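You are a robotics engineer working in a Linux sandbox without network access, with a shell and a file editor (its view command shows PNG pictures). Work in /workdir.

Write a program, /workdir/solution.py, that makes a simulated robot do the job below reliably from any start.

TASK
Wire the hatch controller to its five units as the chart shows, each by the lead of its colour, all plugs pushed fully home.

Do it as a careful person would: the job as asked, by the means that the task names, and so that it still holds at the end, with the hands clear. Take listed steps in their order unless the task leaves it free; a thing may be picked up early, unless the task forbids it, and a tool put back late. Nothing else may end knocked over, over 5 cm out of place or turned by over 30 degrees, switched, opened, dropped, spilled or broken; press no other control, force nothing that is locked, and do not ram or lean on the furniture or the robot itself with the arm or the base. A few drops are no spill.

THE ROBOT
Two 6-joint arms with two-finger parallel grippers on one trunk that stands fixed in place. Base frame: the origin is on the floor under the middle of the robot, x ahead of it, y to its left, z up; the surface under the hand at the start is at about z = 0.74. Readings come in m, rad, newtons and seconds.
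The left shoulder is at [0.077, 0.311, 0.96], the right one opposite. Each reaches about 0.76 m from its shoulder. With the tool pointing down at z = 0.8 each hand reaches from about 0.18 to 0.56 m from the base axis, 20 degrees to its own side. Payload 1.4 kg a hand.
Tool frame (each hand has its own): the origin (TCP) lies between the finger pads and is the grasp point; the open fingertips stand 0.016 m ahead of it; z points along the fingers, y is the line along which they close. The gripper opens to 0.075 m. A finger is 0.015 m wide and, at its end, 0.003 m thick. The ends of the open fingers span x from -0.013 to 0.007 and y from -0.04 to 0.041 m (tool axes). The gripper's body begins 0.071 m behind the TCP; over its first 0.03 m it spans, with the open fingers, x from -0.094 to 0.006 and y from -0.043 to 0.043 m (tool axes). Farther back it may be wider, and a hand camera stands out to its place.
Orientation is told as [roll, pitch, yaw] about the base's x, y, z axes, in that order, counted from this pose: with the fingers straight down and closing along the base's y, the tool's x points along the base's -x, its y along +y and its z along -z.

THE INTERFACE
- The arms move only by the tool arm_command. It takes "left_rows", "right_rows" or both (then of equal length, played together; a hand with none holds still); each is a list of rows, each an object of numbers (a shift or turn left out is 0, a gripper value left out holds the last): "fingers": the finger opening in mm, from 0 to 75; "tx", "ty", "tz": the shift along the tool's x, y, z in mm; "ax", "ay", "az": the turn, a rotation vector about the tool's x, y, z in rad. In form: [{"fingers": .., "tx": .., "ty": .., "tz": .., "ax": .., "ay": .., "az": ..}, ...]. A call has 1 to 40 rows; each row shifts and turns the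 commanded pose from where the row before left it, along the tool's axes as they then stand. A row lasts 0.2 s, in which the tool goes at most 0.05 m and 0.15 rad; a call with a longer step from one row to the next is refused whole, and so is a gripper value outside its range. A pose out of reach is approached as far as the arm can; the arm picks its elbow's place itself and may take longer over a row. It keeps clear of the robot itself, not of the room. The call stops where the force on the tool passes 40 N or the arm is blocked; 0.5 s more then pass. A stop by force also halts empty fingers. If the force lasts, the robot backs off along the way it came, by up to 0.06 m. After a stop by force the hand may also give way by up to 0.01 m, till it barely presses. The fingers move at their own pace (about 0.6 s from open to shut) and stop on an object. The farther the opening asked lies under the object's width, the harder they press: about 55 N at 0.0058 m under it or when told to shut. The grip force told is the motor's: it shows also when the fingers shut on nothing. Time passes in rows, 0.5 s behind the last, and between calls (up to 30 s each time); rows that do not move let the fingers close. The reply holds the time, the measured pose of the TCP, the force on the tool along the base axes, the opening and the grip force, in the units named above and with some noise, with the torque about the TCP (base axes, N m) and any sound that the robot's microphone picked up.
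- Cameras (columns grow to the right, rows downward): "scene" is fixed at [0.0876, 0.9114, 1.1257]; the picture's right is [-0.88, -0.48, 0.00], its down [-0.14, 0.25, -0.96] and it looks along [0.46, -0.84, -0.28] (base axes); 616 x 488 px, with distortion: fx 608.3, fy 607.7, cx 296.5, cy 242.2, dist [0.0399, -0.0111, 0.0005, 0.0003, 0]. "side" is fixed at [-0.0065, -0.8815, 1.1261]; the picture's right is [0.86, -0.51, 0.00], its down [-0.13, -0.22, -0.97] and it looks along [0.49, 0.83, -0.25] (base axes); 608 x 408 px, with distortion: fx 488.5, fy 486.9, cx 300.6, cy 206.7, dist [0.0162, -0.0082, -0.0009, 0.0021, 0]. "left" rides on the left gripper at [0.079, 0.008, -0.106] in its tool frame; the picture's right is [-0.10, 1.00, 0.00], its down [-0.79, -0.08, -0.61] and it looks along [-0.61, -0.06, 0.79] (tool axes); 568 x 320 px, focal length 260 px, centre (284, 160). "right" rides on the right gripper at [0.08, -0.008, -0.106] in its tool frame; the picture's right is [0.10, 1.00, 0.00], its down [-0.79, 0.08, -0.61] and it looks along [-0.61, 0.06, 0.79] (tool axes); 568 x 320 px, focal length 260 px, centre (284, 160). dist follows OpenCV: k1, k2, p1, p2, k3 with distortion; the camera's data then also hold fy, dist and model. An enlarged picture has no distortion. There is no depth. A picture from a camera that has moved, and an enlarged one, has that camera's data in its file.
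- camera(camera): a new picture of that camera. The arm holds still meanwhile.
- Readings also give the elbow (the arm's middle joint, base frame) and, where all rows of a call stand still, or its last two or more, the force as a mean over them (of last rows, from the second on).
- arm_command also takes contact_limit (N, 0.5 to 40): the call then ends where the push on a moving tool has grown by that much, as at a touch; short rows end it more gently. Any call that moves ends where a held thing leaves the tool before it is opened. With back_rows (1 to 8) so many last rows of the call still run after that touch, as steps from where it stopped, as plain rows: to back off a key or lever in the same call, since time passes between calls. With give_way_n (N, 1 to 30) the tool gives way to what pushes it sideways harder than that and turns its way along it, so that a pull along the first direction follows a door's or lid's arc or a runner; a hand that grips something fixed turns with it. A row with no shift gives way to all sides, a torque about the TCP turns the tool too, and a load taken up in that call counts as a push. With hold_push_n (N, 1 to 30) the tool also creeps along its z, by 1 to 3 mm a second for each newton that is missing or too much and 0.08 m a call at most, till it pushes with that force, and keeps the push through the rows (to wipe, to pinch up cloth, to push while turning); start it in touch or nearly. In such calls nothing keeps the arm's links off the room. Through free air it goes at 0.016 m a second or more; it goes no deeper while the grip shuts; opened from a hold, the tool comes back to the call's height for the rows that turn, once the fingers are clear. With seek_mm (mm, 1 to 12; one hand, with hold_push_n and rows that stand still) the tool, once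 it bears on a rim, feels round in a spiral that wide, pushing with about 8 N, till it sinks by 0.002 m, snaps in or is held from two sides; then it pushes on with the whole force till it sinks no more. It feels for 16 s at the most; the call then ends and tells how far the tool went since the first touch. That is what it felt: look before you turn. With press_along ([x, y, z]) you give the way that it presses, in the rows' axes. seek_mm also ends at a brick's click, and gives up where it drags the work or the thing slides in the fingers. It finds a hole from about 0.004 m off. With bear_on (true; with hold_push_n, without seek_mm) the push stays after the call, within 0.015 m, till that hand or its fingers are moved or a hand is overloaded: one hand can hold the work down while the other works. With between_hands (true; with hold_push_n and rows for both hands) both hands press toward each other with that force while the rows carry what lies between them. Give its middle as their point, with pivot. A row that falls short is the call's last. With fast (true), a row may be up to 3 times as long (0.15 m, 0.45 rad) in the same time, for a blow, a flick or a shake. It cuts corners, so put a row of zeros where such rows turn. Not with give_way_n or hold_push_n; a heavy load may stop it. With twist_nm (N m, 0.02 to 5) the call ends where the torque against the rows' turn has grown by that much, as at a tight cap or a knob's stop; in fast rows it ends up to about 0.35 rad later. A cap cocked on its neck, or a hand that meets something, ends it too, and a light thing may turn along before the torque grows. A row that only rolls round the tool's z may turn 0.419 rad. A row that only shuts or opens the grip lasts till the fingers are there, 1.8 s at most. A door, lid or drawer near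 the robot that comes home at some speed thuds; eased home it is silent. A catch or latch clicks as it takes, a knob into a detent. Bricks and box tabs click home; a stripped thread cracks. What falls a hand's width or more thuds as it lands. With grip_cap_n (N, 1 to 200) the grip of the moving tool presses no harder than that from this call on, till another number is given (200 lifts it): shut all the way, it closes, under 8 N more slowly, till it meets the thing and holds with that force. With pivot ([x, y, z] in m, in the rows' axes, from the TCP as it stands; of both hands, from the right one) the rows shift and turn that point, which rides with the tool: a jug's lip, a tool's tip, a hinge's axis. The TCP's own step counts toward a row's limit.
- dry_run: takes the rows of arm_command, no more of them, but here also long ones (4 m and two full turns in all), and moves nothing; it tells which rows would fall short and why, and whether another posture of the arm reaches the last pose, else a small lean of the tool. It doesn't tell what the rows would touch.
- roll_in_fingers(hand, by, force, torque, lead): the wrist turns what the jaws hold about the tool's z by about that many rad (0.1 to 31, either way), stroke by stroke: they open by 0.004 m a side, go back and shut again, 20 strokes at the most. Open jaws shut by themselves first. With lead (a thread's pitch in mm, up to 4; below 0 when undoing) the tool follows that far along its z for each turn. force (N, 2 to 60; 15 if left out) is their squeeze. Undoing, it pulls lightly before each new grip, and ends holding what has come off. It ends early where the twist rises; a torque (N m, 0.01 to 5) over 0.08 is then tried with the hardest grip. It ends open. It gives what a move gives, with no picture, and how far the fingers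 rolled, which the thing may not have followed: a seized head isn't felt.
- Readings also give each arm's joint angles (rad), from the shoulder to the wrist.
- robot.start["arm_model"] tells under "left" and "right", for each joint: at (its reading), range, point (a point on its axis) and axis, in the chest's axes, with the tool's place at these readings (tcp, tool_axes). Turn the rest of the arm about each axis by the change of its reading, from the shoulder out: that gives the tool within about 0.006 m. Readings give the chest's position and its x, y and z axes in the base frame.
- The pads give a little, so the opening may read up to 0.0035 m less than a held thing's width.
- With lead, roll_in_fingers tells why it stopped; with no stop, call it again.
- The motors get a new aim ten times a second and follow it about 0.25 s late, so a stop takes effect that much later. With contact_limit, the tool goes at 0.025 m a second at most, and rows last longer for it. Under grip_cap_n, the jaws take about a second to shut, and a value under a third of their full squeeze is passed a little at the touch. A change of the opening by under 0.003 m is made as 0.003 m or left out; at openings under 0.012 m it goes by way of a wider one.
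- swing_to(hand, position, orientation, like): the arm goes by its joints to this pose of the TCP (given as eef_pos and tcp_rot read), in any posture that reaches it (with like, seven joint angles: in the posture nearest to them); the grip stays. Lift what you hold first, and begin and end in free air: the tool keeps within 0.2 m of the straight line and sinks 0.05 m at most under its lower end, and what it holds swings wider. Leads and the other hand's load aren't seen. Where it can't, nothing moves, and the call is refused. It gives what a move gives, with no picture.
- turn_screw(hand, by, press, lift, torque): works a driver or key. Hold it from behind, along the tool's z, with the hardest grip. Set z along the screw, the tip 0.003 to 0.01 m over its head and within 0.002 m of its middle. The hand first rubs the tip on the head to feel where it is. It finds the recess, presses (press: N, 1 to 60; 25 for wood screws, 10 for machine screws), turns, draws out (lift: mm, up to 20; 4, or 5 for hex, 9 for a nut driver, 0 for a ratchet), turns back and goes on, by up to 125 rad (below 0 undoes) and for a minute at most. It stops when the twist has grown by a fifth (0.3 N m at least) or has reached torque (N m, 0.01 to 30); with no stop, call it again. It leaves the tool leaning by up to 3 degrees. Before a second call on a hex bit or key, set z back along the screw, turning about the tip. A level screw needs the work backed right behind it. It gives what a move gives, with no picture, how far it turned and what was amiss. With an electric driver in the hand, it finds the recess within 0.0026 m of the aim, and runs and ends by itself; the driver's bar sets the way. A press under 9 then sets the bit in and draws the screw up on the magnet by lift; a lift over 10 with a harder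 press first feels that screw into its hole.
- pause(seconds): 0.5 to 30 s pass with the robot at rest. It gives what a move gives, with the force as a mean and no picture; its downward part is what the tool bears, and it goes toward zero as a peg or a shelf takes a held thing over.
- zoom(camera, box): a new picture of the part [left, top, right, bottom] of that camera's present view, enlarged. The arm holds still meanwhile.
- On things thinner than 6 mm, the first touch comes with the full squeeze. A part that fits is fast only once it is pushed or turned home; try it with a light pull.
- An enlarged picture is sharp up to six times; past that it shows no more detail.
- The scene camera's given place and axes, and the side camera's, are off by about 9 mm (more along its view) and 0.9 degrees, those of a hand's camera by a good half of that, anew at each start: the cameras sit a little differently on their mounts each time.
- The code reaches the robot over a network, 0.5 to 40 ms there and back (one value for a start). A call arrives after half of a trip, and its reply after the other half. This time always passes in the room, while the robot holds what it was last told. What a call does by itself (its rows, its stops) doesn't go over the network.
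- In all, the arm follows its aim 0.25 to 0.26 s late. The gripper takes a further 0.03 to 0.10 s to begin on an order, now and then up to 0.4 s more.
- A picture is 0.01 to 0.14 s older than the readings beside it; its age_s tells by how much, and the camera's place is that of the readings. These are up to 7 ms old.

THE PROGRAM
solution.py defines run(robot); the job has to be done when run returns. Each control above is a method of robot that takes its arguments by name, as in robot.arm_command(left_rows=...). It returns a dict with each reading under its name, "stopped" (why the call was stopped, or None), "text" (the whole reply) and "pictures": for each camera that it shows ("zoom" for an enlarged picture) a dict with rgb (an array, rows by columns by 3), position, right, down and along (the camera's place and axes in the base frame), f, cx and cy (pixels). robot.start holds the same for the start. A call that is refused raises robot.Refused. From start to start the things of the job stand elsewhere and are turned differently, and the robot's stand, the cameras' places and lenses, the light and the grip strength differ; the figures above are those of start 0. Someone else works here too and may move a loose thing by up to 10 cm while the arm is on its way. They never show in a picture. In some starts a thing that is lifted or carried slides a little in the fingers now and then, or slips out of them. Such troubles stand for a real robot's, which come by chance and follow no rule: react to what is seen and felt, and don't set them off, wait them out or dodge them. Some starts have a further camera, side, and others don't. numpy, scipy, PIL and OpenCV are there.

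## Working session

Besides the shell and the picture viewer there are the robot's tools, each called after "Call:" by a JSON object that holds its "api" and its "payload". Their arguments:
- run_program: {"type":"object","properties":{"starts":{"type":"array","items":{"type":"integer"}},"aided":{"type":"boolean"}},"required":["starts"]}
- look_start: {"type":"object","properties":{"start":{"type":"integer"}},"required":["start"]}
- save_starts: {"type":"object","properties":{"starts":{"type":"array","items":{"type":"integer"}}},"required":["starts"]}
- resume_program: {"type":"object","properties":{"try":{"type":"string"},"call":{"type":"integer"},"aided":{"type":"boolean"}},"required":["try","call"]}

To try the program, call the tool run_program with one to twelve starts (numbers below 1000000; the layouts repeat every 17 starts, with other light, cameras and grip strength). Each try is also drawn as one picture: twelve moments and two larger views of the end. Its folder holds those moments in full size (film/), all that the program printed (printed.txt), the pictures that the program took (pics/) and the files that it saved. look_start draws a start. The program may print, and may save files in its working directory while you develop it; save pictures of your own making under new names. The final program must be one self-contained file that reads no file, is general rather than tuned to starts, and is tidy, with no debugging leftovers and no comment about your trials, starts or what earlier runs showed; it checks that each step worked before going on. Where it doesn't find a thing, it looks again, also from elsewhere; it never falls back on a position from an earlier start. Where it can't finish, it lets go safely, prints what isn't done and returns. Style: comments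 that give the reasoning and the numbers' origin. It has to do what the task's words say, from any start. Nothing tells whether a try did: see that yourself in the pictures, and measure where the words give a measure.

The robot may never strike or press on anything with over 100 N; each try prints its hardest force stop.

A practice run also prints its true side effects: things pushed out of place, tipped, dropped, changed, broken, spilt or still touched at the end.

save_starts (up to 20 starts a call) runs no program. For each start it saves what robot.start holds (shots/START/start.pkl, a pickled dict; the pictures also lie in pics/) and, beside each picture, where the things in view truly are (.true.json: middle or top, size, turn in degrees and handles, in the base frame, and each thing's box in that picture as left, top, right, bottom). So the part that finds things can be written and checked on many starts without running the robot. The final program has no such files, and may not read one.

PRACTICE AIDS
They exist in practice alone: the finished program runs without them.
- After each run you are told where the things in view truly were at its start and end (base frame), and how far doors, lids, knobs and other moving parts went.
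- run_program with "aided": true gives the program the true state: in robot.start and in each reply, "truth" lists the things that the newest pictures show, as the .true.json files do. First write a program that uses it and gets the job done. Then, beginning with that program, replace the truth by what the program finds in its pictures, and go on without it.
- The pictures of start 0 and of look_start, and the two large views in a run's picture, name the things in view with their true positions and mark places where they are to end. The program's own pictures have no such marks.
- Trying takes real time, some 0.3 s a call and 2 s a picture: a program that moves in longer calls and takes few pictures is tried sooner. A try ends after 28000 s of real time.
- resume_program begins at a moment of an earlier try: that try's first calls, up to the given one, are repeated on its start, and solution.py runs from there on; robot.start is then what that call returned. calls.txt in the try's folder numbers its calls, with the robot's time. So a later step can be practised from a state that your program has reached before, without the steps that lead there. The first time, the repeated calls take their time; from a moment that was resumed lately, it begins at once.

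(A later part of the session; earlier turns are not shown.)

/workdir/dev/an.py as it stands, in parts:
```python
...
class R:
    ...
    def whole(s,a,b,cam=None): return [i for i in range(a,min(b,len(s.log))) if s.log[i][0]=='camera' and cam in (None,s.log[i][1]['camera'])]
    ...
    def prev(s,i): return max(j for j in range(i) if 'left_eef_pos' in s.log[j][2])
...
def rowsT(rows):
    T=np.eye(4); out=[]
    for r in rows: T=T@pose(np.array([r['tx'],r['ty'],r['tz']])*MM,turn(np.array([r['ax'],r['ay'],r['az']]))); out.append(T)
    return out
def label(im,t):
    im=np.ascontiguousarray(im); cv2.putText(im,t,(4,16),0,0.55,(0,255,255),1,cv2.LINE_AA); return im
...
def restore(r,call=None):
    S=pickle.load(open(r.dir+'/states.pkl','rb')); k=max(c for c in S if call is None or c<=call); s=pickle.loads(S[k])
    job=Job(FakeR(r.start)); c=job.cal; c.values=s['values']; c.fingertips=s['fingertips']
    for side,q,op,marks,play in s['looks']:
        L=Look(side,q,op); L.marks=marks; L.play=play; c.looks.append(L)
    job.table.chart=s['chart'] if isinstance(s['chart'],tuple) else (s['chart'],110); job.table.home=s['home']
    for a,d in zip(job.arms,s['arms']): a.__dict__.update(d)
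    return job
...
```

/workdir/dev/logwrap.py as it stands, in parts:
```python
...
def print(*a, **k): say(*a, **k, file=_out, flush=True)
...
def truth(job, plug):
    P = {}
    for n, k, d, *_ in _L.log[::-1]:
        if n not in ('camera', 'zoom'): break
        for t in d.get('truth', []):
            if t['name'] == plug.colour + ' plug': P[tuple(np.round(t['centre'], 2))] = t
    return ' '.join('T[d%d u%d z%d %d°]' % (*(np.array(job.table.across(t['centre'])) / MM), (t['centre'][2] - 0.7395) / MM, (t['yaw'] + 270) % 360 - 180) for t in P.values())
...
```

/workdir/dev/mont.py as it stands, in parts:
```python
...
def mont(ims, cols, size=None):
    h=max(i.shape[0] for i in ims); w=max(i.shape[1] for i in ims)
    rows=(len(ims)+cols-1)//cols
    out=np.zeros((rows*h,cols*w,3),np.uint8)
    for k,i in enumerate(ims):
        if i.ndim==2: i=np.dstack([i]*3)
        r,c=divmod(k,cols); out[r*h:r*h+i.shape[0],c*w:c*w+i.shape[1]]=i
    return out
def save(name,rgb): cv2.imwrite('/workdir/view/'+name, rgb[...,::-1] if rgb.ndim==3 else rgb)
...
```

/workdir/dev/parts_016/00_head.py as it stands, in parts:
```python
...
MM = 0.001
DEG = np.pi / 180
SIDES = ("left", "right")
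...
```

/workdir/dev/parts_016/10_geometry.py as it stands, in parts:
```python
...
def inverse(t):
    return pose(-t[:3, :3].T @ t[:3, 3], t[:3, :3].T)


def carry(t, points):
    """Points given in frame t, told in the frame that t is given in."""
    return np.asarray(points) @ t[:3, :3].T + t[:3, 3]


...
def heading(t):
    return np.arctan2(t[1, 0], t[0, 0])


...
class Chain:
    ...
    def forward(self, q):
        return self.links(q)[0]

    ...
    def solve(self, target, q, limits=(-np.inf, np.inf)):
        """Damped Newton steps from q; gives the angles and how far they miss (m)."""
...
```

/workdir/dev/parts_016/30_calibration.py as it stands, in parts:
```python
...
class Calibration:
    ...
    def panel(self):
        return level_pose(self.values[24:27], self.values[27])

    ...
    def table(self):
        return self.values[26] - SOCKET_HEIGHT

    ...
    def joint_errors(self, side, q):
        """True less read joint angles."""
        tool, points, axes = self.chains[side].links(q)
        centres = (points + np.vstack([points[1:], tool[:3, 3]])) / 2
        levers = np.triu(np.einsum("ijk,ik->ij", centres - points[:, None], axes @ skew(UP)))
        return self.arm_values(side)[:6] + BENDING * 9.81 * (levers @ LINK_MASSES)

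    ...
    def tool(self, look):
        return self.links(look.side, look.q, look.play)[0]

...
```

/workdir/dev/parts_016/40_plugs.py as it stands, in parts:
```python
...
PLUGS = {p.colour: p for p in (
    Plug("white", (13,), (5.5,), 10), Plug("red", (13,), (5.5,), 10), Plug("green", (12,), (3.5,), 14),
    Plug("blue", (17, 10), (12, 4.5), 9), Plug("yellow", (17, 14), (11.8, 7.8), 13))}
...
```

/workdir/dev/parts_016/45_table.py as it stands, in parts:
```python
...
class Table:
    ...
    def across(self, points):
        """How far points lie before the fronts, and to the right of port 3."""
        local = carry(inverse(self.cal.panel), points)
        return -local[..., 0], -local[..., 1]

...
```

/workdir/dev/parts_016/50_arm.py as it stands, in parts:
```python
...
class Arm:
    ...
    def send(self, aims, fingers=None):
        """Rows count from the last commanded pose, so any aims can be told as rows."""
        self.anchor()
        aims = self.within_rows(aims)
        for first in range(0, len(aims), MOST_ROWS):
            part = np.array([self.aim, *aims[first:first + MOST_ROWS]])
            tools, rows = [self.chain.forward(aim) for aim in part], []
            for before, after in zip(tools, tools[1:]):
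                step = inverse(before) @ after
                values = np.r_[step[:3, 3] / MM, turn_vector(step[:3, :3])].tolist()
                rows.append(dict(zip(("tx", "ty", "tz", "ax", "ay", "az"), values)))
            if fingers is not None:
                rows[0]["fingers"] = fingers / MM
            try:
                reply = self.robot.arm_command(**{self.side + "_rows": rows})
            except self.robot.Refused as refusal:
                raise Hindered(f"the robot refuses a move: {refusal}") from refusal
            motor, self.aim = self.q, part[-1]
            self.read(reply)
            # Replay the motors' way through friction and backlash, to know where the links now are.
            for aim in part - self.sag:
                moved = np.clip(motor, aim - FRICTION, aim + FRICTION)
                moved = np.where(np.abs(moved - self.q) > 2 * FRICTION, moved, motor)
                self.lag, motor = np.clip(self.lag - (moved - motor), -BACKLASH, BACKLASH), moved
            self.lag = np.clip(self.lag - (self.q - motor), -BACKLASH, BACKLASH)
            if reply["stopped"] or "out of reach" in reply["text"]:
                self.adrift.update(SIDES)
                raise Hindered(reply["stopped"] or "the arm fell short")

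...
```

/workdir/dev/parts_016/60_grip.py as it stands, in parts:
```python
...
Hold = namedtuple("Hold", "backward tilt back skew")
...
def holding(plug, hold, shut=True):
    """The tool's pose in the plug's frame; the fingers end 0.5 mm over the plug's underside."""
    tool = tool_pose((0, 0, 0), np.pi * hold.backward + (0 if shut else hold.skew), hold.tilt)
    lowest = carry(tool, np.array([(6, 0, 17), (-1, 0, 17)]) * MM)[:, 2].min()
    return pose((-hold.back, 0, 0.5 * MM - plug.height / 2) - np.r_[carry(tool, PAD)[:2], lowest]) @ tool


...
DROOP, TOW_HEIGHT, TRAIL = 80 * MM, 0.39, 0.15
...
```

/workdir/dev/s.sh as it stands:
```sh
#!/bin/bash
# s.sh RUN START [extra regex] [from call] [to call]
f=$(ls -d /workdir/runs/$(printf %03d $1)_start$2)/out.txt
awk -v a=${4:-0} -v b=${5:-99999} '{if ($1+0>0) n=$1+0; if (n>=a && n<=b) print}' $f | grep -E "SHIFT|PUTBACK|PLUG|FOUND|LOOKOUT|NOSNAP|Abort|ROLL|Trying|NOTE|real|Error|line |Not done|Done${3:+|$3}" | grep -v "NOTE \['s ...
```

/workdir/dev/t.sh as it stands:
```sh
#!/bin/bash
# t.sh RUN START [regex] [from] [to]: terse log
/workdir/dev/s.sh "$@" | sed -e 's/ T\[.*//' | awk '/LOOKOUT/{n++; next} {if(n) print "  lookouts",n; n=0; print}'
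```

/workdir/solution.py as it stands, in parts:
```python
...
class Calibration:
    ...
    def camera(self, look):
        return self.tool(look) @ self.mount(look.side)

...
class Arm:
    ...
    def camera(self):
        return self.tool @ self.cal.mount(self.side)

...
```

```bash
cd /workdir && dev/t.sh 16 17 '.' 699 880 | grep -v recognise | head -50; dev/py <<'EOF'
r=R(16,17)
last=None
for i in range(690,900):
    if r.log[i][0] in('camera','zoom'):
        t=r.truth(i,'red')
        s=str([(np.round(c*1000).astype(int).tolist(),y) for c,y,_ in t])
        if t and s!=last: print(i,s); last=s
job=restore(r,699); print(job.cal.panel[:3,3])
ims=[r.im(i) for i in r.whole(690,745)]
print(r.whole(690,745))
save('a.png',mont([label(r.im(i),str(i)) for i in r.whole(690,745)][:9],3))
EOF
```

```text
 699 473 FOUND red (d-146 u356 -149°)1.00 (d-113 u307 -149°)1.00 
 699 473 SHIFT red right (d-146 u356 -149°) -> (d90 u20 119°) 0.302 B35 b14 
 702 477 close red 1.00 84 [ 2.88 2.7 -4.6 0.09 -0.45 -0.51] #87
 702 477 hold B35 b14 {5: 0.0, 9: 0.0, 14: 0.0, 19: 0.0, 23: 0.0} 
 705 479 close red 1.00 69 [ 0.43 -1.09 0.09 0.14 -0.02 0.04] #88
 706 481 down [ 1.13 0.05 -0.78] 
 708 483 width -1.80 
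  lookouts 12
 814 570 FOUND red (d148 u54 62°)0.78 
 814 570 PLUG MOTOR red left (d148 u54 62°) F35 b16 skew-12 
 818 575 close red 1.00 103 [ 2.73 1.81 1.11 0.21 2.23 -3.81] #90
 818 575 hold F35 b16 skew-12 {14: 0.48, 16: 0.5, 19: 0.52, 22: 0.54} 
 822 576 close red 1.00 90 [ 0.32 -0.14 -0.09 -0.16 -0.2 0.17] #91
 823 578 down [-0.83 -0.26 -0.7 ] 
 825 580 width -1.40 
 831 586 held red [-1.74 0.15 0.69 0.01 6.08 0.41] 0.51 40 11.60 #92
 844 595 enter MOTOR [0. 0.] [-1.95 -0.63 0.37] [ 2.19 -0. -2.61] [ 2.22 0.03 -2.6 ] 
 848 597 held red [ 1.81 -0.11 5.17 -0.06 -13.63 0.02] 0.76 64 11.60 #93
 861 608 enter MOTOR [ 0.22 -0.13] [-3.81 -0.03 -0.08] [ 4.79 -0.06 -0.7 ] [ 7.9 -0.03 -0.78] 
 868 615 seated MOTOR [ 0.22 -0.02 -0.18 0.02 0.53 0.17] 1.00 108 #94
691 [([621, -303, 746], -151), ([650, -356, 746], -151)]
712 [([232, -5, 508], -85), ([411, -19, 799], 118)]
713 [([228, -12, 505], -86), ([411, -19, 799], 118)]
719 [([260, -135, 380], -101), ([354, -52, 747], 55)]
720 [([260, -137, 380], -101), ([354, -52, 747], 55)]
721 [([260, -141, 381], -101), ([354, -52, 747], 55)]
722 [([260, -144, 381], -101), ([354, -52, 747], 55)]
723 [([260, -147, 382], -101), ([354, -52, 747], 55)]
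724 [([241, -122, 377], -102), ([354, -52, 747], 55)]
725 [([221, -41, 376], -95), ([354, -52, 747], 55)]
726 [([221, -38, 376], -95), ([354, -52, 747], 55)]
727 [([222, -36, 377], -94), ([354, -52, 747], 55)]
728 [([222, -33, 377], -94), ([354, -52, 747], 55)]
729 [([223, -32, 377], -94), ([354, -52, 747], 55)]
731 [([232, -42, 376], -94), ([354, -52, 747], 55)]
732 [([234, -43, 376], -94), ([354, -52, 747], 55)]
733 [([235, -45, 376], -94), ([354, -52, 747], 55)]
734 [([237, -47, 375], -94), ([354, -52, 747], 55)]
735 [([241, -53, 375], -94), ([354, -52, 747], 55)]
737 [([227, -101, 375], -101), ([354, -52, 747], 55)]
738 [([226, -98, 374], -101), ([354, -52, 747], 55)]
739 [([225, -94, 374], -101), ([354, -52, 747], 55)]
740 [([225, -90, 374], -101), ([354, -52, 747], 55)]
741 [([224, -87, 374], -100), ([354, -52, 747], 55)]
745 [([230, -110, 375], -102), ([354, -52, 747], 55)]
746 [([228, -108, 375], -102), ([354, -52, 747], 55)]
747 [([227, -106, 375], -102), ([354, -52, 747], 55)]
748 [([226, -104, 375], -101), ([354, -52, 747], 55)]
749 [([226, -102, 375], -101), ([354, -52, 747], 55)]
751 [([252, -94, 375], -98), ([354, -52, 747], 55)]
752 [([251, -96, 375], -98), ([354, -52, 747], 55)]
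753 [([250, -97, 375], -98), ([354, -52, 747], 55)]
754 [([249, -99, 375], -98), ([354, -52, 747], 55)]
755 [([247, -101, 375], -99), ([354, -52, 747], 55)]
759 [([241, -91, 374], -99), ([354, -52, 747], 55)]
828 [([235, 109, 471], -73), ([446, 150, 781], 6)]
829 [([235, 108, 471], -73), ([446, 150, 781], 6)]
830 [([236, 97, 471], -74), ([446, 150, 781], 6)]
832 [([231, 102, 482], -79), ([464, 153, 777], 11)]
835 [([230, 106, 492], -83), ([477, 149, 780], 11)]
839 [([230, 106, 492], -83), ([481, 150, 778], 11)]
842 [([230, 106, 492], -83), ([481, 150, 778], 10)]
845 [([236, 113, 480], -79), ([454, 152, 778], 12)]
846 [([237, 114, 481], -78), ([454, 152, 778], 12)]
847 [([244, 125, 478], -78), ([454, 152, 778], 12)]
849 [([233, 117, 481], -86), ([465, 149, 779], 0)]
852 [([231, 120, 487], -87), ([473, 150, 779], -1)]
856 [([229, 123, 494], -89), ([481, 150, 778], -1)]
859 [([230, 122, 494], -89), ([484, 150, 778], -1)]
865 [([230, 122, 504], -89), ([490, 150, 778], 1)]
[0.51 0.01 0.77]
[691, 700, 703, 712, 719, 725, 731, 737]
```

View /workdir/view/a.png

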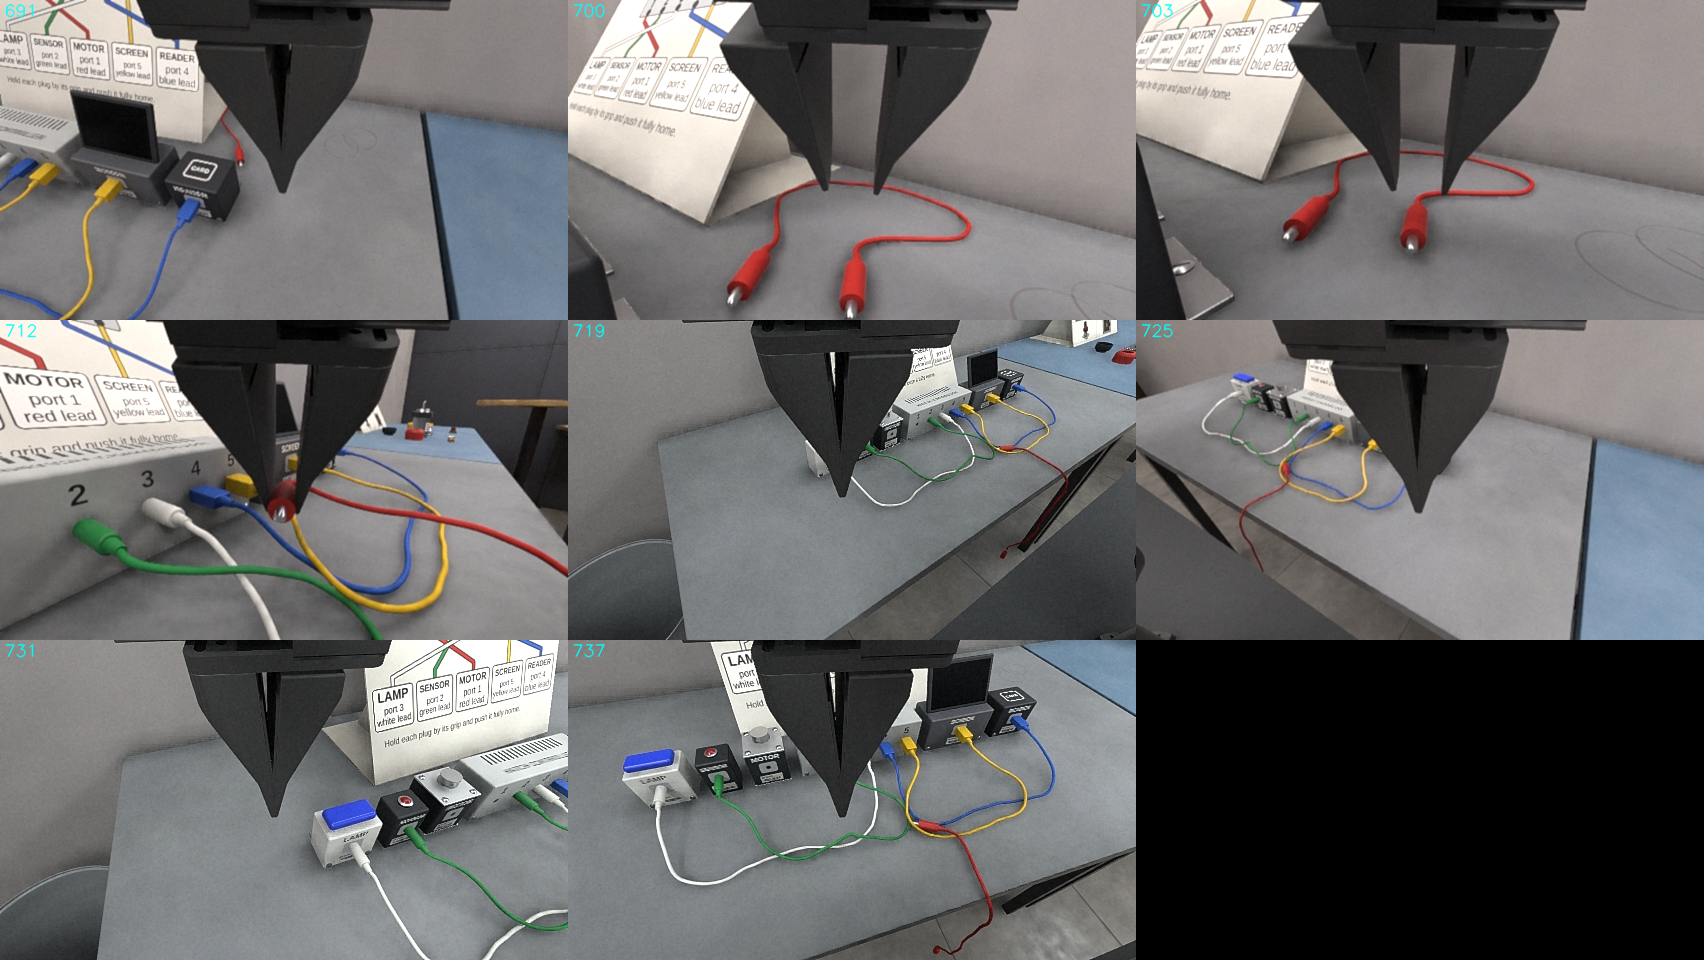

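```bash
cd /workdir && cat > dev/t_tow.py <<'EOF'
from an import *
def towpath(r,call,side,colour,hold,every=3):
    job=restore(r,call); arm=job.arms[SIDES.index(side)]; plug=PLUGS[colour]; held=inverse(holding(plug,hold))
    i=call
    while not (r.log[i][0]=='arm_command' and r.log[i][1].get(side+'_rows',[{}])[0].get('fingers')==0): i+=1
    for j in range(i+1,i+6):
        if r.log[j][0]!='arm_command': break
        rows=r.log[j][1][side+'_rows']; Ts=rowsT(rows); end=r.T(j,side); q=r.q(r.prev(j),side); out=[]
        for k,T in enumerate(Ts):
            q=arm.chain.solve(end@inverse(Ts[-1])@T,q)[0]; tool=arm.chain.forward(q+job.cal.joint_errors(side,q)); P=tool@held
            if k%every==0 or k==len(Ts)-1:
                E=carry(P,(-DROOP,0,0)); d,u=np.array(job.table.across(E))/MM
                out.append('d%d u%d h%d %d°/%d'%(d,u,(E[2]-0.74)/MM,heading(P)/DEG,np.arcsin(P[2,0])/DEG))
        print(j,len(rows),' | '.join(out))
EOF
dev/py <<'EOF'
from t_tow import *
r=R(16,17); towpath(r,699,'right','red',Hold(True,35*DEG,14*MM,0),2)
EOF
for s in 20 22 24 26 33 48 52; do echo $s; dev/t.sh 16 $s 'SHIFT (red|yellow)|FOUND (red|yellow)' | grep -v lookouts; done
```

```text
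708 4 d-199 u328 h2 -150°/1 | d-199 u328 h33 -150°/1 | d-199 u328 h37 -150°/1
709 40 d-199 u332 h57 -150°/1 | d-185 u336 h107 -152°/1 | d-172 u342 h157 -154°/1 | d-164 u348 h217 -155°/0 | d-153 u354 h271 -157°/0 | d-141 u360 h324 -160°/-2 | d-135 u362 h345 -160°/-2 | d-120 u410 h351 -165°/-3 | d-99 u458 h365 -171°/-5 | d-78 u507 h379 -175°/-6 | d-61 u546 h399 -179°/-8 | d-50 u545 h389 177°/-7 | d-30 u538 h393 170°/-9 | d-10 u532 h396 162°/-9 | d11 u526 h398 155°/-8 | d34 u519 h399 147°/-7 | d57 u512 h399 140°/-4 | d81 u504 h398 133°/-1 | d105 u494 h396 126°/2 | d131 u484 h394 119°/6 | d143 u478 h393 116°/9
710 33 d159 u475 h387 113°/12 | d185 u461 h384 106°/18 | d195 u455 h383 104°/20 | d189 u424 h386 112°/18 | d190 u392 h387 119°/16 | d194 u375 h383 122°/16 | d194 u337 h384 130°/16 | d195 u322 h384 134°/16 | d195 u292 h384 140°/16 | d188 u264 h384 145°/16 | d188 u249 h366 146°/19 | d188 u211 h317 144°/27 | d190 u176 h270 140°/33 | d189 u140 h231 135°/37 | d188 u106 h191 129°/38 | d192 u78 h151 122°/36 | d191 u66 h136 120°/34
711 9 d181 u66 h132 119°/32 | d146 u70 h109 119°/22 | d111 u72 h86 119°/13 | d76 u73 h64 119°/3 | d62 u73 h55 120°/0
20
 70 46 FOUND blue (d49 u-109 -7°)0.99 (d56 u-49 -7°)1.00
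 82 46 FOUND white (d108 u-209 -34°)0.87 (d75 u-259 -33°)0.92
 94 46 FOUND green (d65 u156 27°)1.00 (d93 u103 27°)0.98
 94 46 SHIFT green right (d65 u156 27°) -> (d90 u305 0°) 0.01 F10 b14 
 126 70 FOUND green (d91 u304 -13°)1.00 (d93 u103 36°)1.00
 126 70 SHIFT green right (d93 u103 36°) -> (d90 u245 0°) 0.01 F10 b14 
 160 94 FOUND blue (d49 u-109 -7°)1.00 (d56 u-49 -7°)1.00
 160 94 SHIFT blue right (d56 u-49 -7°) -> (d90 u95 0°) 0.01 F10 b14 
 196 122 FOUND blue (d48 u-105 32°)1.00 (d88 u99 -22°)1.00
 196 122 PLUG port 4 blue right (d48 u-105 32°) F35 b16 
 250 158 FOUND white (d108 u-209 -34°)0.89 (d74 u-259 -34°)0.92
 250 158 PLUG LAMP white left (d74 u-259 -34°) F35 b16 
 303 192 FOUND white (d108 u-209 -34°)0.91
 303 192 PLUG port 3 white left (d108 u-209 -34°) F35 b16 
 358 234 FOUND green (d91 u304 -14°)1.00 (d89 u247 -8°)1.00
 358 234 SHIFT green right (d89 u247 -8°) -> (d105 u-219 50°) 0.016 F28 b14 
 390 259 FOUND green (d104 u-219 56°)0.88 (d99 u144 -73°)0.96
 390 259 PLUG SENSOR green left (d104 u-219 56°) F35 b16 
 440 295 FOUND green (d109 u130 -87°)0.97
 440 295 PLUG port 2 green left (d109 u130 -87°) F35 b16 
 490 334 FOUND blue (d88 u98 -24°)1.00
 490 334 PLUG READER blue right (d88 u98 -24°) F35 b16 
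 558 379 FOUND yellow (d-68 u-473 172°)1.00 (d-61 u-414 172°)0.90
 558 379 SHIFT yellow left (d-68 u-473 172°) -> (d105 u65 -130°) 0.235 B10 b14 
 590 417 FOUND yellow (d106 u-318 77°)0.91 (d104 u69 -89°)0.99
 590 417 PLUG SCREEN yellow right (d104 u69 -89°) F35 b16 skew24 
 640 455 FOUND yellow (d169 u-104 84°)1.00
 640 455 PLUG port 5 yellow right (d169 u-104 84°) F35 b16 
 712 510 FOUND red (d51 u449 143°)1.00 (d16 u400 143°)1.00
 712 510 SHIFT red right (d51 u449 143°) -> (d90 u-144 119°) 0.057 B10 b14 
 744 549 FOUND red (d88 u-143 70°)1.00 (d152 u168 -75°)1.00
 744 549 PLUG MOTOR red right (d88 u-143 70°) F35 b16 
 794 587 FOUND red (d155 u156 -94°)1.00
 794 587 PLUG port 1 red left (d155 u156 -94°) F35 b16 
Done: all ten plugs are seen to be home.
real 999 cpu 48
22
 70 47 FOUND blue (d54 u-124 -2°)1.00 (d52 u-65 2°)1.00
 86 47 FOUND white (d86 u-293 24°)1.00 (d64 u-237 24°)1.00
 98 47 FOUND green (d71 u311 10°)1.00 (d79 u252 10°)1.00
 110 47 FOUND blue (d54 u-124 -2°)1.00 (d52 u-65 2°)0.99
 110 47 SHIFT blue left (d52 u-65 2°) -> (d90 u95 0°) 0.01 F10 b14 
 142 74 FOUND blue (d55 u-117 42°)1.00 (d89 u99 -18°)0.99
 142 74 PLUG port 4 blue right (d55 u-117 42°) F35 b16 
 195 109 FOUND white (d86 u-293 24°)1.00 (d64 u-237 24°)1.00
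 195 109 PLUG LAMP white left (d86 u-293 24°) F35 b16 
 247 142 FOUND white (d64 u-237 24°)0.97
 247 142 PLUG port 3 white left (d64 u-237 24°) F35 b16 
 298 177 FOUND green (d70 u311 10°)1.00 (d79 u251 10°)1.00
 298 177 SHIFT green right (d79 u251 10°) -> (d105 u-219 59°) 0.018 F35 b14 
 330 202 FOUND green (d106 u-218 63°)0.92 (d83 u140 -64°)0.99
 330 202 PLUG SENSOR green left (d106 u-218 63°) F35 b16 
 380 238 FOUND green (d89 u137 -73°)0.96
 380 238 PLUG port 2 green left (d89 u137 -73°) F35 b16 
 430 274 FOUND blue (d86 u93 -17°)0.99
 430 274 PLUG READER blue right (d86 u93 -17°) F35 b16 
 481 308 FOUND yellow (d26 u-385 -143°)1.00 (d60 u-434 -143°)1.00
 481 308 SHIFT yellow left (d60 u-434 -143°) -> (d90 u140 -120°) 0.127 B0 b14 
 514 346 FOUND yellow (d114 u-303 90°)0.97 (d88 u134 -101°)0.90
 514 346 SHIFT yellow right (d88 u134 -101°) -> (d105 u185 -50°) 0.012 B10 b14 
 546 375 FOUND yellow (d140 u-278 105°)1.00 (d103 u161 -87°)0.91
 546 375 PLUG SCREEN yellow right (d103 u161 -87°) F35 b16 skew24 
 613 425 NOSNAP 24 -1.93 
 635 436 FOUND yellow (d171 u-122 89°)1.00
 635 436 PLUG port 5 yellow right (d171 u-122 89°) F35 b16 
 ! stopped in row 1 (right hand): the force on the tool passed its limit at 40 N (the readings are from after the stop).
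 673 465 FOUND yellow (d6 u317 -73°)0.74 
 ! the yellow plug lies where no hand can take it.
 ! no loose yellow plug is to be seen.
 ! no loose yellow plug is to be seen.
 ! no loose yellow plug is to be seen.
 ! no loose yellow plug is to be seen.
 ! no loose yellow plug is to be seen.
 ! no loose yellow plug is to be seen.
 File "solution.py", line 1982, in run
 File "solution.py", line 1938, in run
 File "solution.py", line 1925, in attempt
 File "solution.py", line 1914, in wire
 File "solution.py", line 1998, in checkpoint
 if _tries[name] > MAX_TRIES: raise Abort(name)
<run_path>.Abort: port 5
real 1331 cpu 98
24
 70 48 FOUND blue (d80 u-5 -22°)0.99 (d101 u50 -22°)1.00
 85 48 FOUND white (d68 u-320 -8°)0.97 (d74 u-260 -8°)0.98
 97 48 FOUND green (d50 u188 6°)1.00 (d59 u128 6°)1.00
 97 48 SHIFT green right (d50 u188 6°) -> (d90 u305 0°) 0.01 F20 b14 
 129 72 FOUND green (d89 u302 -14°)1.00 (d59 u130 24°)1.00
 129 72 SHIFT green right (d59 u130 24°) -> (d90 u245 0°) 0.01 F10 b14 
 161 93 FOUND blue (d80 u-6 -22°)1.00 (d101 u50 -22°)1.00
 161 93 SHIFT blue left (d101 u50 -22°) -> (d90 u95 0°) 0.01 F10 b14 
 193 116 FOUND blue (d80 u-4 -5°)1.00 (d88 u98 -11°)1.00
 193 116 PLUG port 4 blue right (d80 u-4 -5°) F35 b16 
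 268 164 FOUND white (d68 u-320 -8°)0.99 (d74 u-260 -7°)0.99
 268 164 PLUG LAMP white left (d68 u-320 -8°) F35 b16 
 303 191 NOSNAP 24 -4.71 
 329 203 FOUND white (d74 u-260 -7°)0.99
 329 203 PLUG port 3 white left (d74 u-260 -7°) F35 b16 
 380 239 FOUND green (d89 u302 -14°)1.00 (d89 u246 -9°)1.00
 380 239 SHIFT green right (d89 u246 -9°) -> (d105 u-219 59°) 0.014 F28 b14 
 416 269 FOUND green (d106 u-218 65°)0.94 (d95 u165 -79°)1.00
 416 269 PLUG SENSOR green left (d106 u-218 65°) F35 b16 
 468 309 FOUND green (d106 u138 -90°)0.97
 468 309 PLUG port 2 green left (d106 u138 -90°) F35 b16 
 518 348 FOUND blue (d88 u97 -12°)1.00
 518 348 PLUG READER blue right (d88 u97 -12°) F35 b16 
 577 389 FOUND yellow (d-207 u-354 173°)0.94 (d-205 u-295 173°)1.00 
 577 389 SHIFT yellow left (d-207 u-354 173°) -> (d105 u65 -140°) 0.336 B35 b14 
 616 432 FOUND yellow (d150 u-280 47°)1.00 (d100 u70 -111°)1.00 (d97 u57 -112°)0.85
 616 432 SHIFT yellow right (d100 u70 -111°) -> (d105 u200 -59°) 0.011 B10 b14 
 648 456 FOUND yellow (d177 u-145 65°)1.00 (d105 u194 -78°)0.96
 648 456 PLUG SCREEN yellow right (d105 u194 -78°) F35 b16 
 698 494 FOUND yellow (d177 u-145 65°)1.00
 698 494 PLUG port 5 yellow right (d177 u-145 65°) F35 b16 
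 731 523 NOSNAP 24 -1.93 
 734 527 NOSNAP 28 -1.05 
 754 534 FOUND red (d-145 u447 147°)1.00 (d-174 u396 147°)1.00
 754 534 SHIFT red right (d-145 u447 147°) -> (d90 u-99 130°) 0.225 B20 b14 
 786 574 FOUND red (d88 u-99 98°)1.00 (d250 u314 -139°)1.00
 786 574 SHIFT red left (d88 u-99 98°) -> (d90 u-174 50°) 0.018 B10 b14 
 818 599 FOUND red (d90 u-172 58°)1.00 (d199 u211 -103°)1.00
 818 599 PLUG MOTOR red left (d90 u-172 58°) F35 b16 
 870 636 FOUND red (d187 u144 -105°)1.00
 870 636 PLUG port 1 red left (d187 u144 -105°) F35 b16 
Done: all ten plugs are seen to be home.
real 992 cpu 51
26
 73 48 FOUND blue (d85 u84 -33°)1.00 (d53 u33 -33°)1.00
 73 48 PLUG port 4 blue left (d53 u33 -33°) F35 b16 
 134 89 FOUND white (d90 u-177 -26°)0.95 (d65 u-235 -26°)0.95 
 134 89 PLUG LAMP white left (d65 u-235 -26°) F35 b16 
 187 120 FOUND white (d90 u-176 -26°)0.95
 187 120 PLUG port 3 white left (d90 u-176 -26°) F35 b16 
 238 154 FOUND green (d43 u320 0°)1.00 (d44 u261 0°)1.00
 238 154 PLUG SENSOR green left (d44 u261 0°) F35 b16 
 288 193 FOUND green (d77 u128 -66°)0.99
 288 193 PLUG port 2 green left (d77 u128 -66°) F35 b16 
 338 230 FOUND blue (d85 u81 -27°)1.00
 338 230 PLUG READER blue right (d85 u81 -27°) F35 b16 
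 389 264 FOUND yellow (d-179 u-349 178°)0.84 (d-180 u-290 179°)0.96
 389 264 SHIFT yellow left (d-179 u-349 178°) -> (d105 u110 -130°) 0.175 B35 b14 skew-12 
 430 313 FOUND yellow (d141 u-276 94°)1.00 (d90 u119 -84°)0.98
 430 313 PLUG SCREEN yellow left (d90 u119 -84°) F35 b16 
 480 351 FOUND yellow (d151 u-224 120°)1.00
 480 351 SHIFT yellow left (d151 u-224 120°) -> (d105 u80 29°) 0.013 F10 b14 
 512 382 FOUND yellow (d101 u82 13°)1.00
 512 382 PLUG port 5 yellow left (d101 u82 13°) F35 b16 
 571 423 FOUND red (d-75 u483 164°)1.00 (d-94 u426 164°)1.00 
 571 423 SHIFT red right (d-75 u483 164°) -> (d120 u-39 130°) 0.321 B0 b14 skew-12 
 603 458 FOUND red (d115 u-32 94°)0.89 (d148 u340 -75°)1.00
 603 458 SHIFT red left (d115 u-32 94°) -> (d90 u-144 59°) 0.014 B10 b14 
 635 482 FOUND red (d87 u-140 78°)1.00 (d158 u277 -100°)1.00
 635 482 PLUG MOTOR red left (d87 u-140 78°) F35 b16 
 685 518 FOUND red (d177 u162 -97°)1.00
 685 518 PLUG port 1 red left (d177 u162 -97°) F35 b16 
Done: all ten plugs are seen to be home.
real 891 cpu 42
33
 70 48 FOUND blue (d97 u-78 39°)0.99 (d61 u-31 39°)1.00
 87 48 FOUND white (d92 u-293 32°)0.96 (d62 u-241 32°)0.92
 99 48 FOUND green (d112 u202 -24°)1.00 (d91 u142 -24°)1.00
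 99 48 SHIFT green right (d112 u202 -24°) -> (d90 u305 0°) 0.01 F10 b14 
 131 72 FOUND green (d89 u304 -8°)1.00 (d88 u145 23°)1.00
 131 72 SHIFT green right (d88 u145 23°) -> (d90 u245 0°) 0.02 F10 b14 
 163 93 FOUND blue (d97 u-78 39°)0.99 (d61 u-31 39°)1.00
 163 93 SHIFT blue left (d61 u-31 39°) -> (d90 u95 0°) 0.01 F10 b14 
 195 116 FOUND blue (d98 u-78 39°)1.00 (d90 u95 0°)0.99
 195 116 PLUG port 4 blue right (d98 u-78 39°) F35 b16 
 249 152 FOUND white (d93 u-293 32°)0.95 (d62 u-242 32°)0.98
 249 152 PLUG LAMP white left (d93 u-293 32°) F35 b16 
 306 187 FOUND white (d61 u-242 28°)0.95
 306 187 PLUG port 3 white left (d61 u-242 28°) F35 b16 
 357 223 FOUND green (d89 u304 -9°)1.00 (d87 u245 -5°)1.00
 357 223 SHIFT green right (d87 u245 -5°) -> (d105 u-219 59°) 0.018 F35 b14 
 391 250 FOUND green (d104 u-218 66°)0.88 (d94 u158 -73°)1.00
 391 250 PLUG SENSOR green left (d104 u-218 66°) F35 b16 
 441 285 FOUND green (d103 u140 -87°)1.00
 441 285 PLUG port 2 green left (d103 u140 -87°) F35 b16 
 491 324 FOUND blue (d88 u93 -3°)0.99
 491 324 PLUG READER blue right (d88 u93 -3°) F35 b16 
 544 359 FOUND yellow (d4 u-442 -154°)0.99 (d-20 u-388 -154°)1.00
 544 359 SHIFT yellow left (d4 u-442 -154°) -> (d105 u125 -120°) 0.119 B0 b14 
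 578 399 FOUND yellow (d131 u-294 88°)0.99 (d102 u125 -101°)0.97
 578 399 SHIFT yellow right (d102 u125 -101°) -> (d105 u185 -59°) 0.009 B10 b14 
 610 424 FOUND yellow (d147 u-255 -76°)0.74 (d102 u177 -84°)0.90
 610 424 PLUG SCREEN yellow right (d102 u177 -84°) F35 b16 skew12 
 660 462 FOUND yellow (d155 u-234 120°)0.77
 660 462 SHIFT yellow left (d155 u-234 120°) -> (d105 u80 29°) 0.014 B10 b14 
 690 489 FOUND yellow (d104 u80 33°)0.81
 690 489 PLUG port 5 yellow right (d104 u80 33°) F35 b16 
 741 524 FOUND red (d-61 u457 -156°)1.00 (d-38 u402 -156°)1.00
 741 524 SHIFT red right (d-61 u457 -156°) -> (d105 u-84 119°) 0.127 B10 b14 
 774 563 FOUND red (d102 u-80 77°)0.96 (d177 u231 -71°)1.00
 774 563 PLUG MOTOR red left (d102 u-80 77°) F35 b16 skew-12 
 824 600 FOUND red (d181 u151 -96°)1.00
 824 600 PLUG port 1 red left (d181 u151 -96°) F35 b16 
Done: all ten plugs are seen to be home.
real 958 cpu 53
48
 70 47 FOUND blue (d90 u-126 33°)1.00 (d53 u-64 22°)1.00
 87 47 FOUND white (d83 u-282 6°)0.98 (d78 u-223 6°)0.98
 99 47 FOUND green (d31 u93 -17°)0.83 (d60 u143 -17°)0.99
 99 47 SHIFT green right (d60 u143 -17°) -> (d90 u305 0°) 0.01 F10 b14 
 140 80 FOUND green (d31 u95 35°)0.94 (d89 u303 -16°)1.00 
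 140 80 SHIFT green right (d31 u95 35°) -> (d90 u245 0°) 0.03 F35 b14 
 172 101 FOUND blue (d90 u-126 34°)1.00 (d52 u-63 24°)1.00
 172 101 SHIFT blue left (d52 u-63 24°) -> (d90 u95 0°) 0.01 F20 b14 
 204 125 FOUND blue (d90 u-125 42°)1.00 (d89 u97 -18°)1.00
 204 125 PLUG port 4 blue right (d90 u-125 42°) F35 b16 
 267 164 FOUND white (d83 u-282 6°)0.99 (d77 u-223 6°)0.99
 267 164 PLUG LAMP white left (d83 u-282 6°) F35 b16 
 324 200 FOUND white (d77 u-223 7°)0.97
 324 200 PLUG port 3 white left (d77 u-223 7°) F35 b16 
 384 245 FOUND green (d91 u244 -11°)1.00 (d88 u303 -18°)1.00 
 384 245 SHIFT green right (d91 u244 -11°) -> (d105 u-234 59°) 0.021 F41 b14 
 416 270 FOUND green (d103 u-234 66°)0.96 (d92 u142 -71°)0.98
 416 270 PLUG SENSOR green left (d103 u-234 66°) F35 b16 
 466 307 FOUND green (d100 u133 -81°)0.99
 466 307 PLUG port 2 green left (d100 u133 -81°) F35 b16 
 516 345 FOUND blue (d89 u97 -18°)1.00
 516 345 PLUG READER blue right (d89 u97 -18°) F35 b16 
 567 380 FOUND yellow (d-39 u-495 -178°)1.00 (d-39 u-435 -178°)0.92
 567 380 SHIFT yellow left (d-39 u-495 -178°) -> (d135 u5 -120°) 0.238 B20 b14 
 599 417 FOUND yellow (d114 u-356 70°)1.00 (d126 u9 -76°)0.96
 599 417 PLUG SCREEN yellow right (d126 u9 -76°) F35 b16 skew24 
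 632 447 NOSNAP 24 -1.81 
 654 459 FOUND yellow (d161 u-218 114°)0.95
 654 459 PLUG port 5 yellow right (d161 u-218 114°) F35 b16 skew-12 
 713 516 NOSNAP 24 -3.89 
 718 520 NOSNAP 28 -1.50 
 747 540 FOUND red (d-120 u470 -152°)0.99 (d-94 u416 -152°)1.00
 747 540 SHIFT red right (d-120 u470 -152°) -> (d120 u-54 140°) 0.357 B41 b14 
 781 582 FOUND red (d119 u-53 88°)0.89 (d128 u296 -76°)1.00
 781 582 PLUG MOTOR red left (d119 u-53 88°) F35 b16 skew-24 
 833 622 FOUND red (d162 u213 -101°)0.98
 833 622 PLUG port 1 red left (d162 u213 -101°) F35 b16 
Done: all ten plugs are seen to be home.
real 999 cpu 53
52
 76 54 FOUND blue (d64 u-93 -4°)0.99 (d68 u-33 -4°)0.99
 93 54 FOUND white (d43 u-279 -4°)0.97 (d39 u-339 -4°)0.98
 105 54 FOUND green (d128 u151 -3°)0.94 (d132 u210 -3°)0.96
 105 54 SHIFT green right (d132 u210 -3°) -> (d90 u305 0°) 0.01 F10 b14 
 137 79 FOUND green (d127 u150 26°)0.96 (d90 u305 -8°)1.00
 137 79 SHIFT green right (d127 u150 26°) -> (d90 u245 0°) 0.01 F10 b14 
 169 101 FOUND blue (d64 u-93 -4°)1.00 (d68 u-33 -4°)1.00
 169 101 SHIFT blue left (d68 u-33 -4°) -> (d90 u95 0°) 0.01 F10 b14 
 201 123 FOUND blue (d63 u-90 28°)0.99 (d89 u96 -15°)1.00
 201 123 PLUG port 4 blue left (d63 u-90 28°) F35 b16 
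 254 158 FOUND white (d43 u-279 -4°)0.99 (d39 u-339 -4°)0.98
 254 158 SHIFT white left (d43 u-279 -4°) -> (d90 u-234 0°) 0.01 F20 b14 
 289 192 FOUND white (d90 u-232 -1°)0.98 (d58 u-349 18°)0.99
 289 192 PLUG LAMP white left (d58 u-349 18°) F35 b16 
 331 230 NOSNAP 24 -3.72 
 336 234 NOSNAP 28 -3.75 
 ! the white plug sticks in LAMP.
 338 236 NOTE ['heard: pop'] 
 338 236 PUTBACK (d17 u-299 0°) -> (d60 u-294 0°) 0.00 
 363 247 FOUND white (d58 u-291 -4°)0.99 (d90 u-232 -1°)0.98
 363 247 PLUG LAMP white left (d58 u-291 -4°) F35 b16 
 415 280 FOUND white (d90 u-232 -1°)0.98
 415 280 PLUG port 3 white left (d90 u-232 -1°) F35 b16 
 466 314 FOUND green (d90 u304 -8°)1.00 (d88 u244 -3°)1.00
 466 314 PLUG SENSOR green left (d88 u244 -3°) F35 b16 
 516 352 FOUND green (d113 u128 -86°)0.99
 516 352 PLUG port 2 green left (d113 u128 -86°) F35 b16 
 566 390 FOUND blue (d90 u95 -17°)0.99
 566 390 PLUG READER blue right (d90 u95 -17°) F35 b16 
 619 427 FOUND yellow (d-181 u-356 -175°)0.90 (d-187 u-297 -175°)0.94
 619 427 SHIFT yellow left (d-181 u-356 -175°) -> (d105 u155 -130°) 0.15 B28 b14 skew12 
 651 468 FOUND yellow (d163 u-235 78°)0.99 (d89 u152 -90°)0.99
 651 468 PLUG SCREEN yellow left (d89 u152 -90°) F35 b16 
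 701 508 FOUND yellow (d163 u-235 78°)0.99
 701 508 PLUG port 5 yellow left (d163 u-235 78°) F35 b16 
 734 541 NOSNAP 24 -0.36 
 737 544 NOSNAP 28 -0.25 
 ! the yellow plug isn't home in port 5.
 757 552 FOUND yellow (d40 u97 167°)0.68 (d42 u82 -48°)0.98
 757 552 SHIFT yellow right (d42 u82 -48°) -> (d90 u95 -19°) 0.091 B-24 b14 skew24 
 795 586 FOUND yellow (d85 u96 -48°)0.97
 795 586 PLUG port 5 yellow left (d85 u96 -48°) F35 b16 
 854 630 FOUND red (d-147 u450 -165°)1.00 (d-134 u394 -165°)1.00 
 854 630 SHIFT red right (d-147 u450 -165°) -> (d105 u20 130°) 0.337 B20 b14 
 891 673 FOUND red (d90 u28 102°)0.87 (d176 u460 -121°)1.00 (d95 u17 99°)0.78
 891 673 SHIFT red left (d90 u28 102°) -> (d90 u-144 59°) 0.014 B10 b14 
 923 699 FOUND red (d92 u-140 73°)1.00 (d154 u282 -103°)1.00
 923 699 PLUG MOTOR red left (d92 u-140 73°) F35 b16 
 973 737 FOUND red (d168 u165 -94°)1.00
 973 737 PLUG port 1 red left (d168 u165 -94°) F35 b16 
 990 760 NOTE ['heard: pop'] 
1065 816 FOUND blue (d100 u205 -140°)0.86
1065 816 SHIFT blue right (d100 u205 -140°) -> (d105 u290 -50°) 0.012 B10 b14 
 ! the blue plug has slipped out.
1092 841 FOUND blue (d51 u330 -52°)1.00
1092 841 PLUG READER blue right (d51 u330 -52°) F35 b16 
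Done: all ten plugs are seen to be home.
real 1227 cpu 72
```

```bash
cd /workdir && dev/t.sh 16 52 '.' 973 1010 | grep -v recognise | head -30; dev/py <<'EOF'
r=R(16,52)
for i in range(973,996):
    n,k,o=r.log[i][:3]
    if n=='arm_command': print(i,len(k.get('left_rows',[])),np.round(o['left_eef_pos'],3)*1000,o['left_wrist_force'],o['left_gripper_width'],o.get('heard'))
w=r.whole(973,1000); print(w)
ims=[label(r.im(i),str(i)) for i in w[:6]]
r2=R(16,26); w=r2.whole(685,715); print(w)
ims+=[label(r2.im(i),'26:'+str(i)) for i in w[:5]]
for i in range(685,712):
    n,k,o=r2.log[i][:3]
    if n=='arm_command': print(i,len(k.get('left_rows',[])),np.round(o['left_eef_pos'],3)*1000,o['left_wrist_force'],o['left_gripper_width'],o.get('heard'))
save('a.png',mont(ims[:9],3))
EOF
```

```text
 973 737 FOUND red (d168 u165 -94°)1.00
 973 737 PLUG port 1 red left (d168 u165 -94°) F35 b16 
 977 742 close red 0.96 103 [-1.75 -2.84 1.42 -0.08 -1.39 0.05] #118
 977 742 hold F35 b16 {14: 0.32, 16: 0.34, 19: 0.38, 22: 0.45} 
 981 744 close red 0.98 85 [-1.13 0.75 0.84 0.04 0.33 0.15] #119
 982 746 down [ 0.76 -1.97 3.44] 
 984 749 down [1.88 5.38 3.07] 
 986 752 down [-2.47 -3.43 0.72] 
 988 754 width -1.80 
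 990 760 NOTE ['heard: pop'] 
 994 761 held red [-2.18 -0.46 1.23 0. -0.39 -0.7 ] 0.78 59 11.20 #120
1007 770 enter port 1 [0. 0.] [-1.76 -0.34 1.28] [ 3.15 -0.07 -0.22] [ 6.14 -0.09 -0.27] 
973 17 [286. -66. 812.] [-3.7, 3.6, 1.4] 0.023 None
977 4 [280. -62. 784.] [-0.5, -0.6, 1.5] 0.023 None
981 7 [281. -61. 764.] [-1.1, 1.7, 4.0] 0.023 None
982 4 [286. -58. 769.] [0.0, 0.5, -2.3] 0.023 None
983 4 [287. -64. 764.] [0.2, 2.1, 4.5] 0.023 None
984 4 [278. -58. 767.] [1.6, -0.7, -2.2] 0.023 None
985 4 [278. -59. 761.] [-1.7, 3.8, 5.4] 0.023 None
986 1 [279. -59. 762.] [-0.5, -0.2, -0.2] 0.023 None
987 1 [279. -59. 762.] [-0.3, -1.2, 0.7] 0.0112 None
988 4 [281. -59. 801.] [1.0, -0.7, -3.3] 0.0112 None
989 21 [389. 174. 812.] [0.0, -0.6, -0.5] 0.0112 pop
990 3 [386. 175. 788.] [-1.3, -0.5, 1.0] 0.0112 None
994 7 [413. 173. 790.] [-2.0, 0.9, 0.1] 0.0112 None
[974, 978, 991, 995, 998]
[686, 690, 703, 707, 710, 714]
685 17 [284. -52. 802.] [-3.3, 3.6, 1.0] 0.023 None
689 3 [278. -52. 777.] [1.0, -0.5, 0.8] 0.023 None
693 7 [279. -50. 758.] [-2.2, 0.3, 5.1] 0.0229 None
694 4 [286. -48. 762.] [-1.3, 0.9, -2.2] 0.023 None
695 4 [284. -52. 755.] [1.7, 0.7, 6.3] 0.023 None
696 4 [277. -48. 762.] [2.3, -2.0, -1.8] 0.023 None
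697 4 [278. -49. 755.] [-4.0, 7.0, 7.3] 0.0231 None
698 1 [279. -49. 756.] [-1.2, 1.4, 1.0] 0.023 None
699 1 [280. -50. 756.] [-0.7, 0.6, 1.1] 0.0114 None
700 4 [280. -50. 792.] [-0.2, 0.5, -2.5] 0.0114 None
701 22 [394. 180. 807.] [2.4, -1.1, -1.0] 0.0113 None
702 3 [392. 182. 783.] [0.0, -1.4, 1.2] 0.0113 None
706 6 [412. 180. 783.] [-2.5, 0.4, 0.8] 0.0113 None
709 4 [422. 179. 784.] [-2.4, 0.8, 0.9] 0.0113 None
```

View /workdir/view/a.png

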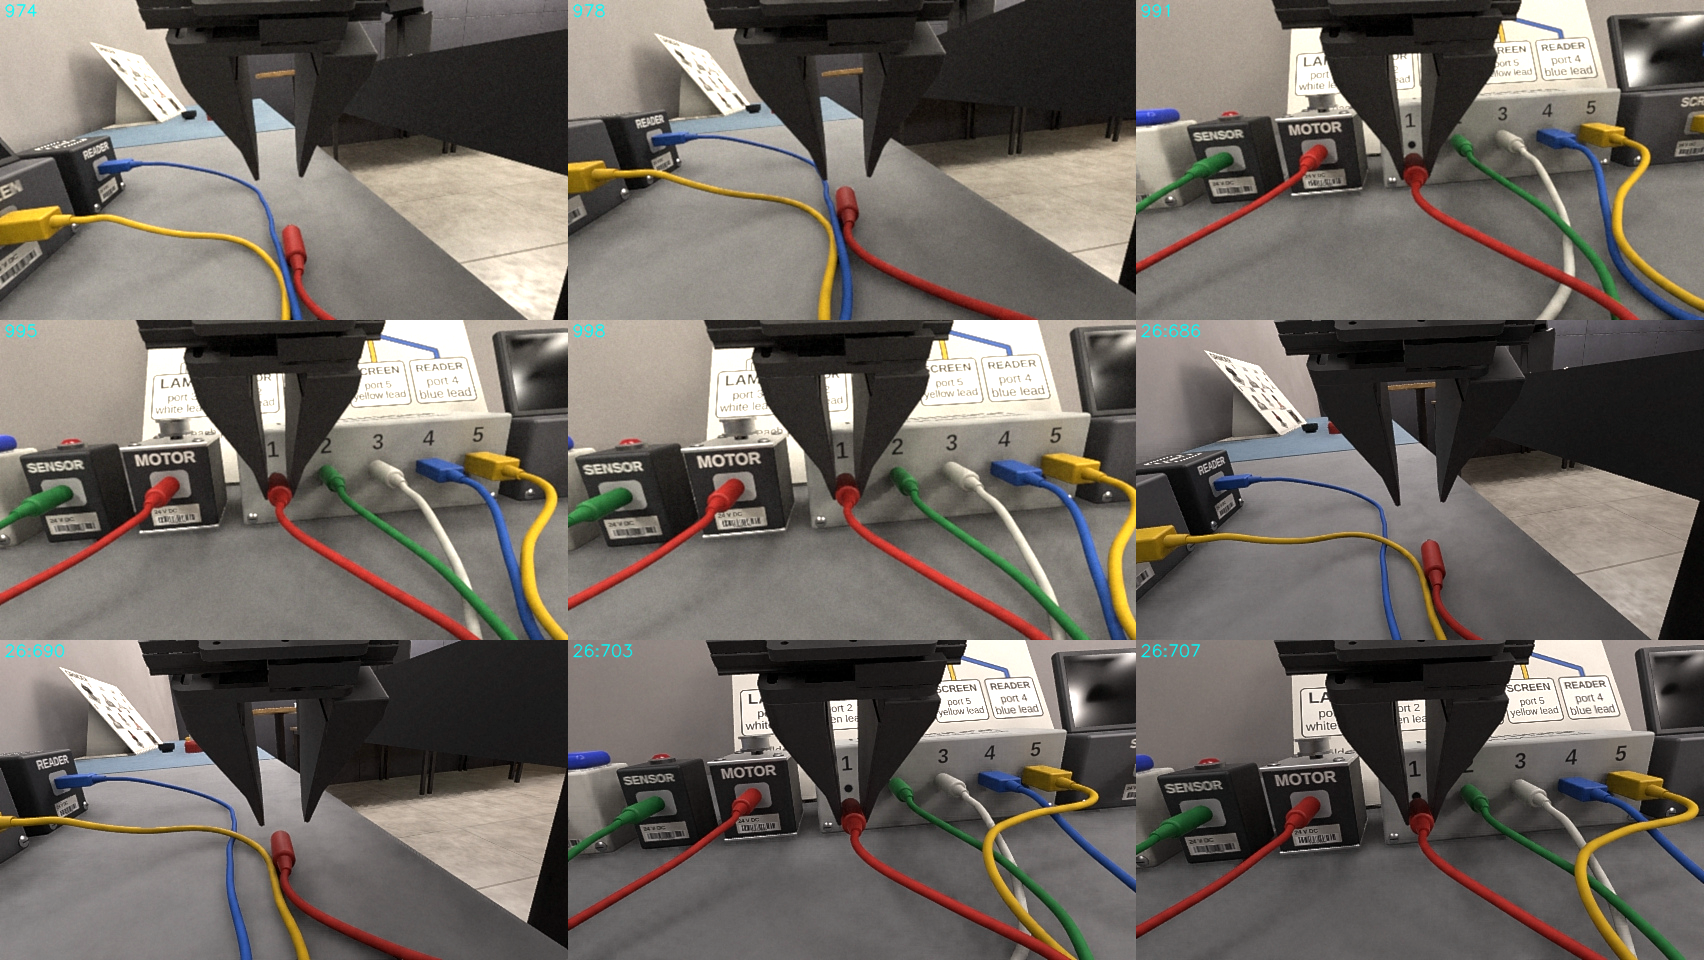

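```bash
cd /workdir && sed -n 708,714p runs/016_start17/calls.txt | cut -c1-150; dev/py <<'EOF'
r=R(16,17)
rows=sum([r.log[j][1]['right_rows'] for j in (709,710,711)],[])
open('/workdir/solution.py','w').write('''
ROWS=%r
def run(robot):
    for i in range(0,len(ROWS),5):
        o=robot.arm_command(right_rows=ROWS[i:i+5])
        P={}
        for c in ['side' if 'side' in robot.start['pictures'] else 'scene']:
            try: t=robot.camera(camera='side')
            except Exception: t=robot.camera(camera='scene')
            print(i+5,[([round(510-1000*a['centre'][0]),round(10-1000*a['centre'][1]),round(1000*a['centre'][2]-740)],a.get('tilt')) for a in t['truth'] if a['name']=='red plug'])
'''%rows)
EOF
```

```text
708 482.8 s arm_command
709 484.1 s arm_command
710 492.7 s arm_command
711 499.8 s arm_command
712 502.2 s arm_command
713 502.2 s camera
714 502.2 s zoom
```

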